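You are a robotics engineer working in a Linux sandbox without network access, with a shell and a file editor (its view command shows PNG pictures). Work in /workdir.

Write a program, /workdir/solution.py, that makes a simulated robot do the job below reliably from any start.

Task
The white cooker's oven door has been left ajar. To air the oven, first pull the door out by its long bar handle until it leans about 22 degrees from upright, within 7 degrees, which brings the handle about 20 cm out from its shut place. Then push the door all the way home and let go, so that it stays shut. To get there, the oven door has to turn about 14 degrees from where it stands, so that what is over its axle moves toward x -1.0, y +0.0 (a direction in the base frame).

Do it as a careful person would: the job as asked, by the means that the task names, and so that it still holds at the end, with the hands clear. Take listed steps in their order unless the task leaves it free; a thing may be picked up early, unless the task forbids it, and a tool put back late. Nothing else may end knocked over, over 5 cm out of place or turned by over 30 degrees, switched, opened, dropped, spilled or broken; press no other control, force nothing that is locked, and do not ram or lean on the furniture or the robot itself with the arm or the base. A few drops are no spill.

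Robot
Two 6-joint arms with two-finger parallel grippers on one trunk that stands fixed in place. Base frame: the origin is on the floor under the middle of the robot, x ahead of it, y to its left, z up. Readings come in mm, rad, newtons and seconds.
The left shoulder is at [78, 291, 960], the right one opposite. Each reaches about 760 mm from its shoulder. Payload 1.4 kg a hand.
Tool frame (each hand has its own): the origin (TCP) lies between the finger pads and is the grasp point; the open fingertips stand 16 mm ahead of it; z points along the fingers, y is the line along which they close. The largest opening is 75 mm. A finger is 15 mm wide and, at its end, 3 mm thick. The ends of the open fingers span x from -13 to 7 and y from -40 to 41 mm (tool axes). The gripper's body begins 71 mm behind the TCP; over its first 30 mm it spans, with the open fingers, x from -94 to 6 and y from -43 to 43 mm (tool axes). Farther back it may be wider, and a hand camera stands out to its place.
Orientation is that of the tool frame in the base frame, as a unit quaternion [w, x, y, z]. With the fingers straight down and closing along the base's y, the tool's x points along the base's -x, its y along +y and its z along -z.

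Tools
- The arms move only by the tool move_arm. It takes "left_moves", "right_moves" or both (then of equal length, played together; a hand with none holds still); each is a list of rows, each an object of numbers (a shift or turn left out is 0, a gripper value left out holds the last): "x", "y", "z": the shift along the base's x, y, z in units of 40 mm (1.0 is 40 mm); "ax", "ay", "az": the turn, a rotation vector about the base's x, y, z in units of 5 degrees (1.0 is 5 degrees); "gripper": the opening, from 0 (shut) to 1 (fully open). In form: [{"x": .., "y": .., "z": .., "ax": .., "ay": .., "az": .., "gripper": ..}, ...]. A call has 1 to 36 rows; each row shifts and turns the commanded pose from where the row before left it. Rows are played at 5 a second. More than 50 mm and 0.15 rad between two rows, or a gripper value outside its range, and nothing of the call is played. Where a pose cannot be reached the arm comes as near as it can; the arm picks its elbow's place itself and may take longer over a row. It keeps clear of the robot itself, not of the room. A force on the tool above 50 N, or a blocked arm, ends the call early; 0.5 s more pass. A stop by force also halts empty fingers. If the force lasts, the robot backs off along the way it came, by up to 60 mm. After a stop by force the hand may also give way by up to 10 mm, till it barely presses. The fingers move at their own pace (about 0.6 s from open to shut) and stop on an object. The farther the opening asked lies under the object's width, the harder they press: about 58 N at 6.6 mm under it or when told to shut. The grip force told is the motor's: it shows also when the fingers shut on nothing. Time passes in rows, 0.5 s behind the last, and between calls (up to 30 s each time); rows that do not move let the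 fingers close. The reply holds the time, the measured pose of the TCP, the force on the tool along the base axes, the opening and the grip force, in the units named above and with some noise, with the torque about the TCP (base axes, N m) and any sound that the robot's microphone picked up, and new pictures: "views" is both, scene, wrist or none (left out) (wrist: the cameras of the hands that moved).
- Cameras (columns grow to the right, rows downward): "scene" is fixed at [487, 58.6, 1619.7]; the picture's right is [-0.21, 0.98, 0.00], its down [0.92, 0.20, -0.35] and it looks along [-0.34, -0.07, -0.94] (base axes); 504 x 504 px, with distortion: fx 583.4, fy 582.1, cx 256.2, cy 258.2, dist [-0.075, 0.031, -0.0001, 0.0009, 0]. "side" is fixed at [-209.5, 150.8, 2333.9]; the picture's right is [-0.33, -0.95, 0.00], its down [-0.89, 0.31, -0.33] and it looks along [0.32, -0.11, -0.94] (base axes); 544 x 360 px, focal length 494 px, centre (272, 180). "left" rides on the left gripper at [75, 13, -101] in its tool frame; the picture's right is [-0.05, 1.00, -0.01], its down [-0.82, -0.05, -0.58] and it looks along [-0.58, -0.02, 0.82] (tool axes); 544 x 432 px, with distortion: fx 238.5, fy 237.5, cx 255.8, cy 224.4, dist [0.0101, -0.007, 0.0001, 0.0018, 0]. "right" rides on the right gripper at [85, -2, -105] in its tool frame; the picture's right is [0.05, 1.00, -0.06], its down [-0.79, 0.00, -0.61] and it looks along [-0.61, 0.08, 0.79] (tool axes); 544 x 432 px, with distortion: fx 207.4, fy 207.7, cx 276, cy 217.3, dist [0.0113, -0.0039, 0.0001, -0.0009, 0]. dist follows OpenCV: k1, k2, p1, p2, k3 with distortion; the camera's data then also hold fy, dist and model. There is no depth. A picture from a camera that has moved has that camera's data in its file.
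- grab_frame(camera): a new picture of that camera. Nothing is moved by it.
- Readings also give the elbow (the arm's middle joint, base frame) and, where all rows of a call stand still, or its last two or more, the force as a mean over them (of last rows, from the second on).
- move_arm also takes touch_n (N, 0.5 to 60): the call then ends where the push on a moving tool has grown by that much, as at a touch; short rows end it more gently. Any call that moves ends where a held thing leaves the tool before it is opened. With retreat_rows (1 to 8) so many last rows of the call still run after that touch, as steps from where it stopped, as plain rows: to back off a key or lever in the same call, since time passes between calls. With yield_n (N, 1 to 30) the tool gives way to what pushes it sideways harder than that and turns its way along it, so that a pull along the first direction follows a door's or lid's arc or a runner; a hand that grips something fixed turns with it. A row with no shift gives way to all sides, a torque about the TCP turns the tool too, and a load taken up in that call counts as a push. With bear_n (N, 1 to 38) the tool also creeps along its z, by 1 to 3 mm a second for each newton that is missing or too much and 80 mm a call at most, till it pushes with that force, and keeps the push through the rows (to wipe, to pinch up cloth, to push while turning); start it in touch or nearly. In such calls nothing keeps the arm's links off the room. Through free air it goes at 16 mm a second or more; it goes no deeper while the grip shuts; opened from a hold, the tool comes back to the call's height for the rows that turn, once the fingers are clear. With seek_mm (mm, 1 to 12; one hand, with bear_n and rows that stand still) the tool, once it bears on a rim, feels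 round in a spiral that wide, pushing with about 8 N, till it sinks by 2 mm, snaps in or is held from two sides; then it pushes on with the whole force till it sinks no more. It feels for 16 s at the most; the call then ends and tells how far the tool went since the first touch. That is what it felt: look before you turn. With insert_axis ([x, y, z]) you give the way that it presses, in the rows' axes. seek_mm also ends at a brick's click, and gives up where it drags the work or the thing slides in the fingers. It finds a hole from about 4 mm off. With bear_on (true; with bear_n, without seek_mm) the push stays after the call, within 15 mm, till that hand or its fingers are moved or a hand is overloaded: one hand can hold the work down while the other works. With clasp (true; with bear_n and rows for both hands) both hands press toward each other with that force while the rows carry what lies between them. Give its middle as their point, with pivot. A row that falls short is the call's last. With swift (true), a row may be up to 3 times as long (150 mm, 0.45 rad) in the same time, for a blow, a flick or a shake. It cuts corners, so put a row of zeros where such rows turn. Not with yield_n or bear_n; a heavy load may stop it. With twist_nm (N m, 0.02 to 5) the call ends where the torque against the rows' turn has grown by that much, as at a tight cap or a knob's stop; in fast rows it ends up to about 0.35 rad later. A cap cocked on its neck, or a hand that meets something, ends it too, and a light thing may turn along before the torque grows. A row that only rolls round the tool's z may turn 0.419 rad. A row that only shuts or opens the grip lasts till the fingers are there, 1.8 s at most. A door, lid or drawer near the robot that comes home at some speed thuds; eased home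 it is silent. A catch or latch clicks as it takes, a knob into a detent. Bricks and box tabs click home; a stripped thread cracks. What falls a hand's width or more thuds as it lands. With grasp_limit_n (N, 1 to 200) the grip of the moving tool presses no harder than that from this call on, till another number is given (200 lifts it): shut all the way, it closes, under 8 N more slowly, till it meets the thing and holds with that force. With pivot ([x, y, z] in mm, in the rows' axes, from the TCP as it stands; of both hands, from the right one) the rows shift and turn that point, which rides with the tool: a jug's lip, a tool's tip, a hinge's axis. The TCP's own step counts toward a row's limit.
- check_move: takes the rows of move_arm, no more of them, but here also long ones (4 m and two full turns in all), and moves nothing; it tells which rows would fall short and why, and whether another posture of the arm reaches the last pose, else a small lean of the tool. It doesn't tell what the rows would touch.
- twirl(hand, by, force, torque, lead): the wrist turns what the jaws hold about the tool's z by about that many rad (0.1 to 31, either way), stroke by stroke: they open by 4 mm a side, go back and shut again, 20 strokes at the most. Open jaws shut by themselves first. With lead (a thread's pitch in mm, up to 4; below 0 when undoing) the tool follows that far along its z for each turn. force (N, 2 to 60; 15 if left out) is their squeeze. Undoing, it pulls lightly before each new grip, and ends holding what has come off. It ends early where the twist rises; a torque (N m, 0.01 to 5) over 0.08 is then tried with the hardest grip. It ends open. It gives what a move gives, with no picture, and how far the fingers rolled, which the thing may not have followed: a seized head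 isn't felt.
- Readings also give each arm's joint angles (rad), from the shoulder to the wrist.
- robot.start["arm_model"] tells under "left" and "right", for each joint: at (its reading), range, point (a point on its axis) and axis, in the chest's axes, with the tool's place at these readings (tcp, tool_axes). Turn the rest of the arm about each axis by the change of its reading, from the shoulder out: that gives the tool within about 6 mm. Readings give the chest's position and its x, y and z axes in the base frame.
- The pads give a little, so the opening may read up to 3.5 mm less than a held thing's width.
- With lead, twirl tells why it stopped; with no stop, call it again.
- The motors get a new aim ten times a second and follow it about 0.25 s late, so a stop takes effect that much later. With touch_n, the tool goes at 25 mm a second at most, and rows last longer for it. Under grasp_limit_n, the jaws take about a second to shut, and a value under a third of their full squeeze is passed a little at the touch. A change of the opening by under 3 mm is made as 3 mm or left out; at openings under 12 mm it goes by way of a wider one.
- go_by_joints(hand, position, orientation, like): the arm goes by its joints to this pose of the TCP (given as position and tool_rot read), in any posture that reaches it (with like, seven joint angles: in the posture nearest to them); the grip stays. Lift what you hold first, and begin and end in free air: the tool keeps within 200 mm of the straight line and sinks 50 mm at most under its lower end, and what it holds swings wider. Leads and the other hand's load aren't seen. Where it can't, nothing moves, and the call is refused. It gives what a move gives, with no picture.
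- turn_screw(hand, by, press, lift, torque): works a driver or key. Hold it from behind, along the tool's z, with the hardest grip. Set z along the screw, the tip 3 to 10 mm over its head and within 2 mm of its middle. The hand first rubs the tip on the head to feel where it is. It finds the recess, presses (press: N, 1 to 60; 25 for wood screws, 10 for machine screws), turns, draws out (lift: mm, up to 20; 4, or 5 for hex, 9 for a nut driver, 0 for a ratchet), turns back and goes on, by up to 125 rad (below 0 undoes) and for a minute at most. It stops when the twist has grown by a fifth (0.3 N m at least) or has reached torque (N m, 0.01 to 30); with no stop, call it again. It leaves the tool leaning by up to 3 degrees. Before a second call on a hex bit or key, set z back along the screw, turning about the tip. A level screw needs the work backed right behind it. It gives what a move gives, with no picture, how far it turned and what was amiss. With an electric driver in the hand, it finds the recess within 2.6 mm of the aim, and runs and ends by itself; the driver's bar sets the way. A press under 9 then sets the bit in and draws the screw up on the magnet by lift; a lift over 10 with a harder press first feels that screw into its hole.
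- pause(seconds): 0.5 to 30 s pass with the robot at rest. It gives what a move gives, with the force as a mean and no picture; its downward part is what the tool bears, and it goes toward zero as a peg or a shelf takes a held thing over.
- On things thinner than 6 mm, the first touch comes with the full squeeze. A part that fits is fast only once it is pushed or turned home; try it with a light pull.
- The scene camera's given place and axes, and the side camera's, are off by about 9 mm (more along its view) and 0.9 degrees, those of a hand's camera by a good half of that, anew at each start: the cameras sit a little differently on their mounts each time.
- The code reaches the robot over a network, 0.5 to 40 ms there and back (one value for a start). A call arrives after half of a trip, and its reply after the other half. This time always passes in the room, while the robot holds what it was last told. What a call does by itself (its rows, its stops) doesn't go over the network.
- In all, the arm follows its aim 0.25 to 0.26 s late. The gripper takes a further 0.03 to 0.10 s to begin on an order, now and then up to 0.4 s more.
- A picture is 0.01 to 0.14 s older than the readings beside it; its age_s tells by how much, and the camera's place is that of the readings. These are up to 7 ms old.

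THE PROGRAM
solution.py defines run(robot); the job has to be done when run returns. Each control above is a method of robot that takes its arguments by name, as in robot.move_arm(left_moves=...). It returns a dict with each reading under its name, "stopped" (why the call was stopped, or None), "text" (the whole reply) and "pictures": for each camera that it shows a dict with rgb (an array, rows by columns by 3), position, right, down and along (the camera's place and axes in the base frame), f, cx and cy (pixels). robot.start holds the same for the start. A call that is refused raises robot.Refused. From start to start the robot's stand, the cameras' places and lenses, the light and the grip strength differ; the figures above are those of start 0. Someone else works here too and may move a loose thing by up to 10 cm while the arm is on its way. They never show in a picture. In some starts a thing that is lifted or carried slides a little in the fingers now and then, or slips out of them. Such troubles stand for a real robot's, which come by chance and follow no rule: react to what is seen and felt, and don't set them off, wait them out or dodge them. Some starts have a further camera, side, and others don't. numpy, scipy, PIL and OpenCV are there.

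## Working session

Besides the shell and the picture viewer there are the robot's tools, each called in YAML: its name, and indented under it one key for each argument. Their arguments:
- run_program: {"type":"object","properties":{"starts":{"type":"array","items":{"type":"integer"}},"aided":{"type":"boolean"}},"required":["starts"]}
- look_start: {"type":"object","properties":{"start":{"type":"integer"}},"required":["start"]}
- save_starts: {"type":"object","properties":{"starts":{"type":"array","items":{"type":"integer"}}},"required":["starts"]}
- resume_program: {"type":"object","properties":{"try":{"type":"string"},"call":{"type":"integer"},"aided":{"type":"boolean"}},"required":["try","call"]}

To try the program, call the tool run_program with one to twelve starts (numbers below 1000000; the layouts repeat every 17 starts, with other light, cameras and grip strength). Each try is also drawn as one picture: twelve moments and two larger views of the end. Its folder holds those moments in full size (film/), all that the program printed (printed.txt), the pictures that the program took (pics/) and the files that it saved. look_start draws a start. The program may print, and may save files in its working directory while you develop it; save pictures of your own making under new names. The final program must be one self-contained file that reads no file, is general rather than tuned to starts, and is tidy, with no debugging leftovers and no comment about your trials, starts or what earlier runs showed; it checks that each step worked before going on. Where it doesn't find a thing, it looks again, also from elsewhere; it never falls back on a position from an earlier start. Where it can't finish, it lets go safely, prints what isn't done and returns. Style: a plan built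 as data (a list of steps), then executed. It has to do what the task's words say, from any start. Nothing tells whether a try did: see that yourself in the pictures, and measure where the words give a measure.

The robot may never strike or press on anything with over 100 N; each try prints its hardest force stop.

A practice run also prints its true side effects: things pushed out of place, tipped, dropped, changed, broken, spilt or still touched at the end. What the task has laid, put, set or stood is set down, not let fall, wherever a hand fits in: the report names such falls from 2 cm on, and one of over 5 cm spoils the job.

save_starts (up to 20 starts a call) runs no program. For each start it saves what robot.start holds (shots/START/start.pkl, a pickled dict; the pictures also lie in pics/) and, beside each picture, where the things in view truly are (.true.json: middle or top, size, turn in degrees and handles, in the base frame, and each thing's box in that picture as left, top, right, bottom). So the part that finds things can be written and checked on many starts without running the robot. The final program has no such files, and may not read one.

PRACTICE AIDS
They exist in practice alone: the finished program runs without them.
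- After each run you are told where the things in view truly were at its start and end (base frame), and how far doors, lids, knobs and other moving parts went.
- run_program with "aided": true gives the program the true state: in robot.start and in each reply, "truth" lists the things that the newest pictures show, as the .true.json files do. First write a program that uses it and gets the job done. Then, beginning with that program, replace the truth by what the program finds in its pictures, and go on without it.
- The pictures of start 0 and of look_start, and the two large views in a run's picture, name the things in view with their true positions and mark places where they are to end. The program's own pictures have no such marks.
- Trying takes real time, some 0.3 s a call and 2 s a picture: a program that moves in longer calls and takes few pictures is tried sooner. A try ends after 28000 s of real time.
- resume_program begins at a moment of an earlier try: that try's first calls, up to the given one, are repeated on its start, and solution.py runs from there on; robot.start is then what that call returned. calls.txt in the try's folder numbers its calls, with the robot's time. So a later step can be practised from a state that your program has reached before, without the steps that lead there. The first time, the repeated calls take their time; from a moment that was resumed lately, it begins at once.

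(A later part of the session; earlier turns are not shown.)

View /workdir/runs/027_start1740/film.png

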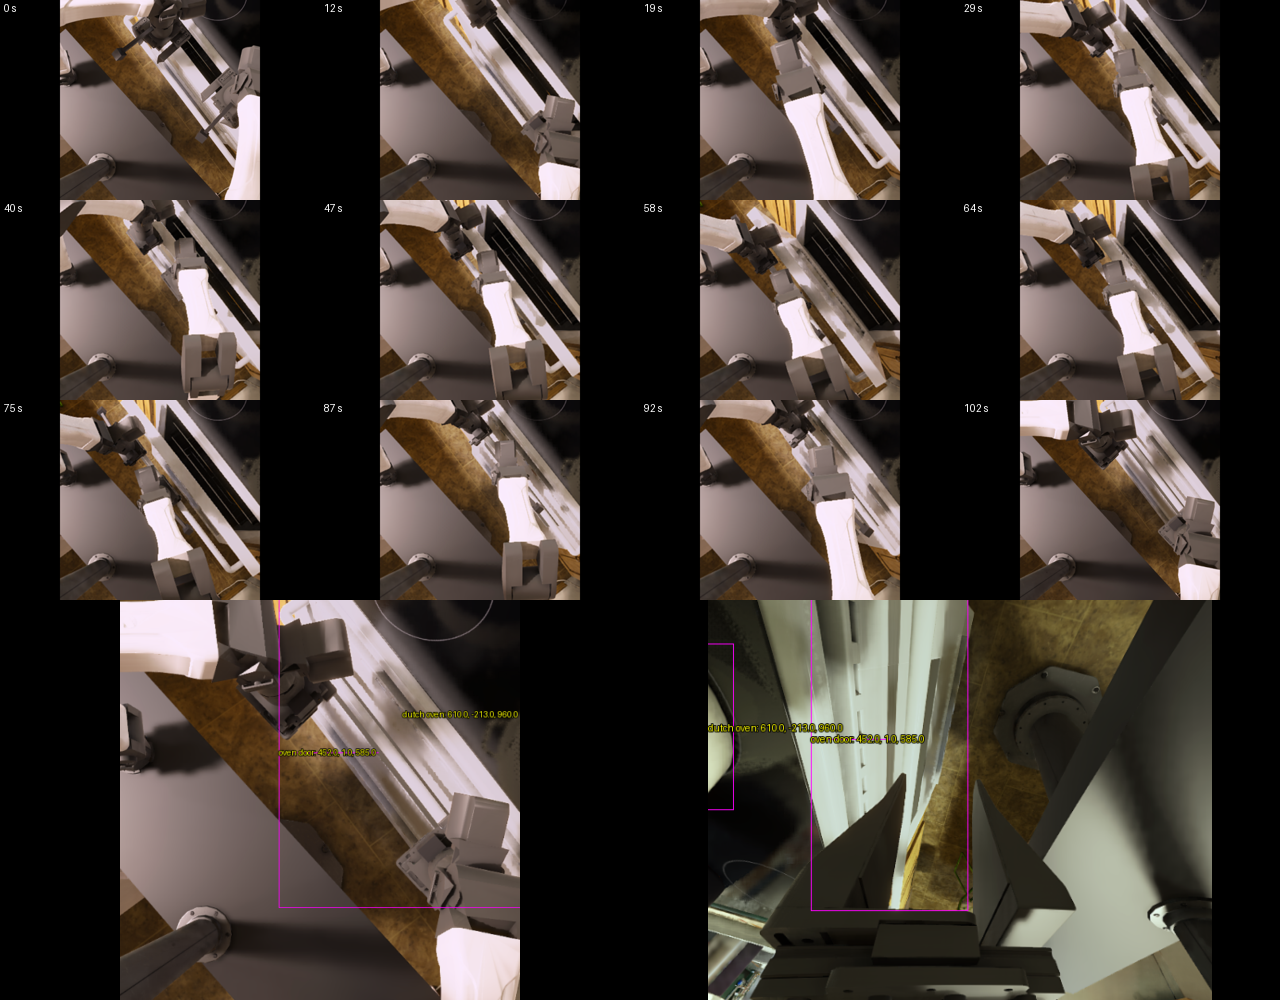

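View /workdir/runs/027_start1715/film.png

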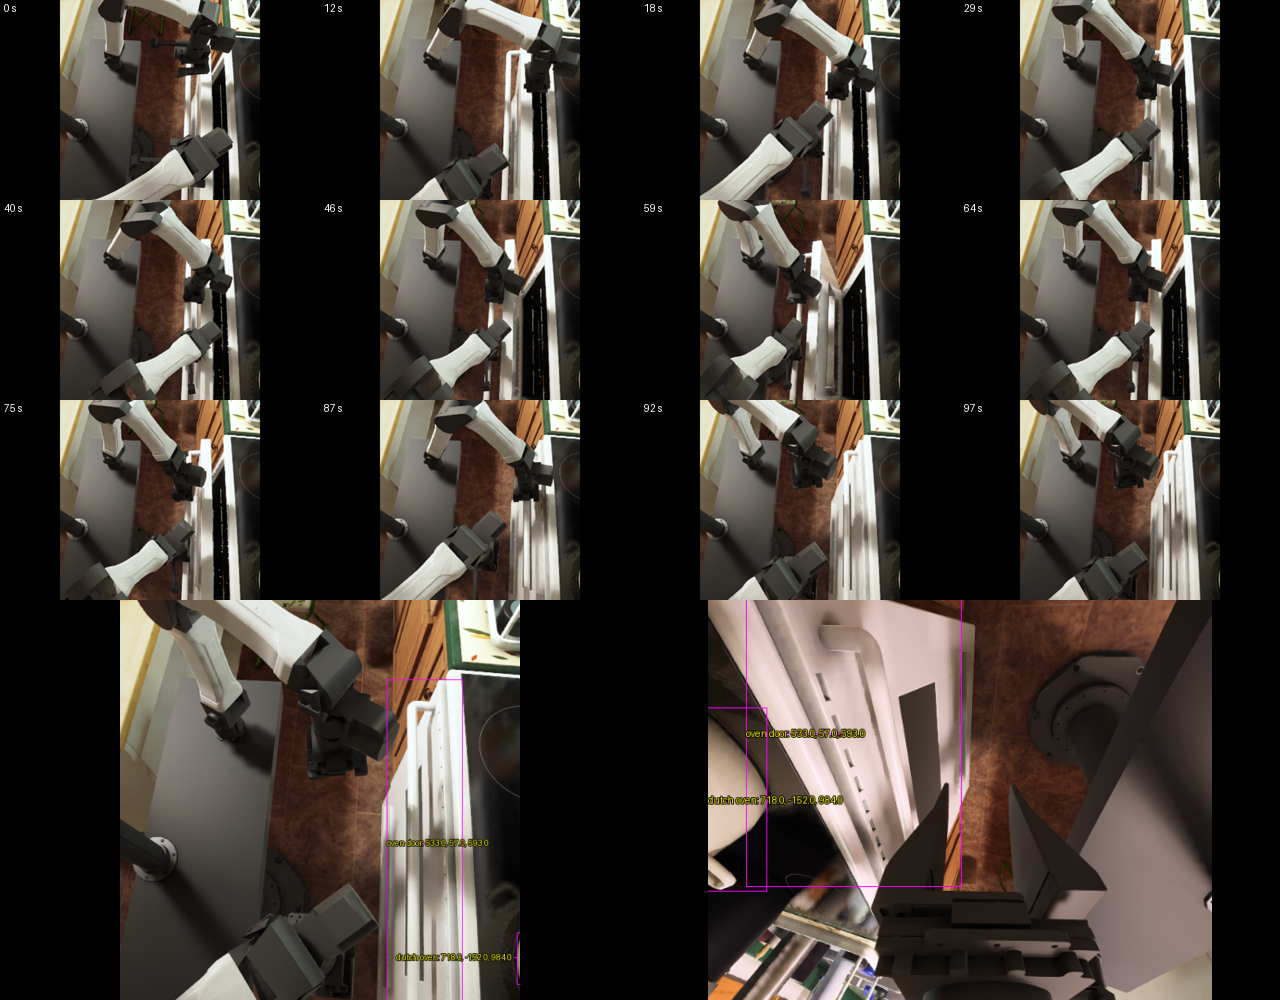

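```bash
cd /workdir && sed -n 318,488p solution.py; grep -nE "open\(|pickle|truth|np\.load|imwrite" solution.py; cat runs/02[67]_start*/printed.txt | grep -v widest | sort | uniq -c
```

```text
        """The force that the strained joints put into a motion (1 m of it, and its rad)."""
        torques = STIFFNESS * (self.joints_at(self.aim) - self.joints)
        return torques @ np.linalg.lstsq(self.chain(self.joints)[1], motion, rcond=1e-3)[0]

    def straining(self, pose, wrench):
        """Shares of a wrench, from none to a row past the whole, and the aims at which
        the soft arm stands at a pose and exerts them."""
        joints = self.joints_at(pose)
        give = self.chain(joints)[1].T @ wrench / STIFFNESS
        length = np.linalg.norm(self.pose_at(joints + give).place - pose.place)
        count = int(np.clip(length / FINEST_ROW, 1, 34))
        shares = np.arange(count + 2) / count
        return shares, [self.pose_at(joints + give * share) for share in shares]


class Arms:
    """Both hands, moved by absolute poses given as {hand: pose}."""

    def __init__(self, robot):
        self.robot = robot
        self.left, self.right = self.hands = [Hand(side, robot.start) for side in ("left", "right")]

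    def reach(self, paths):
        """How many leading poses of these paths, {hand: poses}, can be taken."""
        text = self.robot.check_move(**{hand.side + "_moves": hand.rows(path)
                                        for hand, path in paths.items()})["text"]
        short = [int(row) - 1 for row in re.findall(r"fall short: rows? (\d+)", text)]
        return min(short + [len(path) for path in paths.values()])

    def last_free(self, hand, path):
        """The index of the path's last pose that is in reach with a row to spare, or -1."""
        return max(self.reach({hand: path}) - 2, -1)

    @staticmethod
    def paths(goals, pace=30):
        """Straight paths to the goals, in rows of at most pace mm."""
        count = max(max(np.linalg.norm(goal.place - hand.aim.place) / pace,
                        (goal.turn * hand.aim.turn.inv()).magnitude() / 0.12)
                    for hand, goal in goals.items())
        count = int(np.clip(np.ceil(count), 1, 36))
        return {hand: [between(hand.aim, goal, (i + 1) / count) for i in range(count)]
                for hand, goal in goals.items()}

    def can_move(self, goals):
        paths = self.paths(goals)
        return self.reach(paths) == min(map(len, paths.values()))

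    def play(self, paths, gaps=None):
        moves = {hand.side + "_moves": hand.rows(path) for hand, path in paths.items()}
        for hand, gap in (gaps or {}).items():
            moves[hand.side + "_moves"][0]["gripper"] = float(np.clip(gap / FULL_GAP, 0, 1))
        reply = self.robot.move_arm(**moves)
        for hand in self.hands:
            hand.read(reply)
        # A row that falls short is the call's last, and the aims stay where they got to.
        shortfalls = SHORTFALL.findall(reply["text"])
        played = min((int(row) for _, row, _, _ in shortfalls), default=None)
        missing = {side: float(mm) + HAND_LENGTH * float(rad) for side, _, mm, rad in shortfalls}
        for hand, path in paths.items():
            before, last = ([hand.aim] + path[:played])[-2:]
            share = min(missing.get(hand.side, 0) / max(distance(before, last), 1), 1)
            hand.aim = hand.pose if reply["stopped"] else between(last, before, share)
        # A lost hold shows in the opening, which the steps check themselves.
        if reply["stopped"] and "left the tool" not in reply["stopped"]:
            raise Failure(f"the arm {reply['stopped']}")
        return reply

    def move(self, goals, pace=30):
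        if not self.can_move(goals):
            raise Failure("a pose is out of reach")
        return self.play(self.paths(goals, pace))

    def settle(self, goals, pace=10):
        """Move, then make up for what the joints' friction leaves of the way."""
        self.move(goals, pace)
        for _ in range(3):
            misses = {hand: goal.place - hand.pose.place for hand, goal in goals.items()}
            if max(map(np.linalg.norm, misses.values())) > 18:
                raise Failure("something holds a hand off its place")
            nudges = {hand: Pose(hand.aim.place + miss, hand.aim.turn)
                      for hand, miss in misses.items() if np.linalg.norm(miss) > 2}
            if not (nudges and self.can_move(nudges)):
                return
            self.play(self.paths(nudges, pace))

    def set_gaps(self, gaps):
        """Bring the fingers to these openings, {hand: mm}, and wait for them."""
        self.play({hand: [hand.aim] * 3 for hand in gaps}, gaps)

    def picture(self, hand):
        reply = self.robot.grab_frame(camera=hand.side)
        if hand.side + "_position" in reply:
            hand.read(reply)
        return reply["pictures"][hand.side]

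    def look_pose(self, hand, eye, inward, leans):
        """The first reachable pose, of these leans, with the camera abreast of eye."""
        for lean in leans:
            turn = hand.across_bar(inward, lean)
            pose = Pose(eye - turn.apply((hand.camera + hand.camera_shift) * [0, 1, 1]), turn)
            if self.can_move({hand: pose}):
                return pose
        return None


class Door:
    """The door's hinge, reckoned from where the bar is while the door leans by an angle."""

    def __init__(self, place, inward, angle):
        self.inward, self.axis = inward, np.cross(inward, UP)
        self.radius = SWING_PER_HEIGHT * place[2]
        self.hinge = place - leaning(inward, angle + BAR_LEAD) * self.radius

    def angle(self, place):
        spoke = place - self.hinge
        return np.degrees(np.arctan2(-spoke @ self.inward, spoke[2])) - BAR_LEAD

    def bar_at(self, angle):
        return self.hinge + leaning(self.inward, angle + BAR_LEAD) * self.radius

    def outward(self, place):
        return unit(np.cross(self.axis, place - self.hinge))

    def swung(self, pose, degrees):
        swing = about(self.axis, degrees)
        return Pose(self.hinge + swing.apply(pose.place - self.hinge), swing * pose.turn)


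# ---------------------------------------------------------------- the job

class Job:
    """The steps, and what they have found out. Each raises Failure if it did not work."""

    def __init__(self, robot):
        self.arms = Arms(robot)
        for hand in self.arms.hands:
            hand.calibrate(robot.start["pictures"][hand.side])
        self.free_height = min(hand.pose.place[2] for hand in self.arms.hands)
        self.bar = self.door_seen = self.door = None
        self.angle = self.widest = AJAR
        self.home_angle = self.hold_lean = self.effort = 0.0
        self.holding = []
        self.pulls = self.stalls = 0
        self.latched = self.shut = False

    @property
    def aired(self):
        return abs(self.widest - self.home_angle - AIRED) < TOLERANCE

    @property
    def to_pull(self):
        return self.widest - self.home_angle < AIRED - TOLERANCE + 1 and self.pulls < 2

    @property
    def lean(self):
        """The lean that the hands go by: the door's, but no less than clears the hob."""
        return max(self.angle, AJAR)

    @property
    def approach(self):
        """The lean at which open fingers pass between the door's top edge and the shelf."""
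        return max(self.angle + 3, AJAR + 9)

    def look(self, hand, eye, inward, leans, nearest, farthest):
        """Look for the bar from one place; a Sighting or None."""
        pose = self.arms.look_pose(hand, eye, inward, leans)
        if pose is None:
            return None
        self.arms.move({hand: pose})
        picture = self.arms.picture(hand)
        hand.calibrate(picture)
653:    def pull_open(self):
     22 Done: airing the oven.
     22 Done: shutting the door.
```

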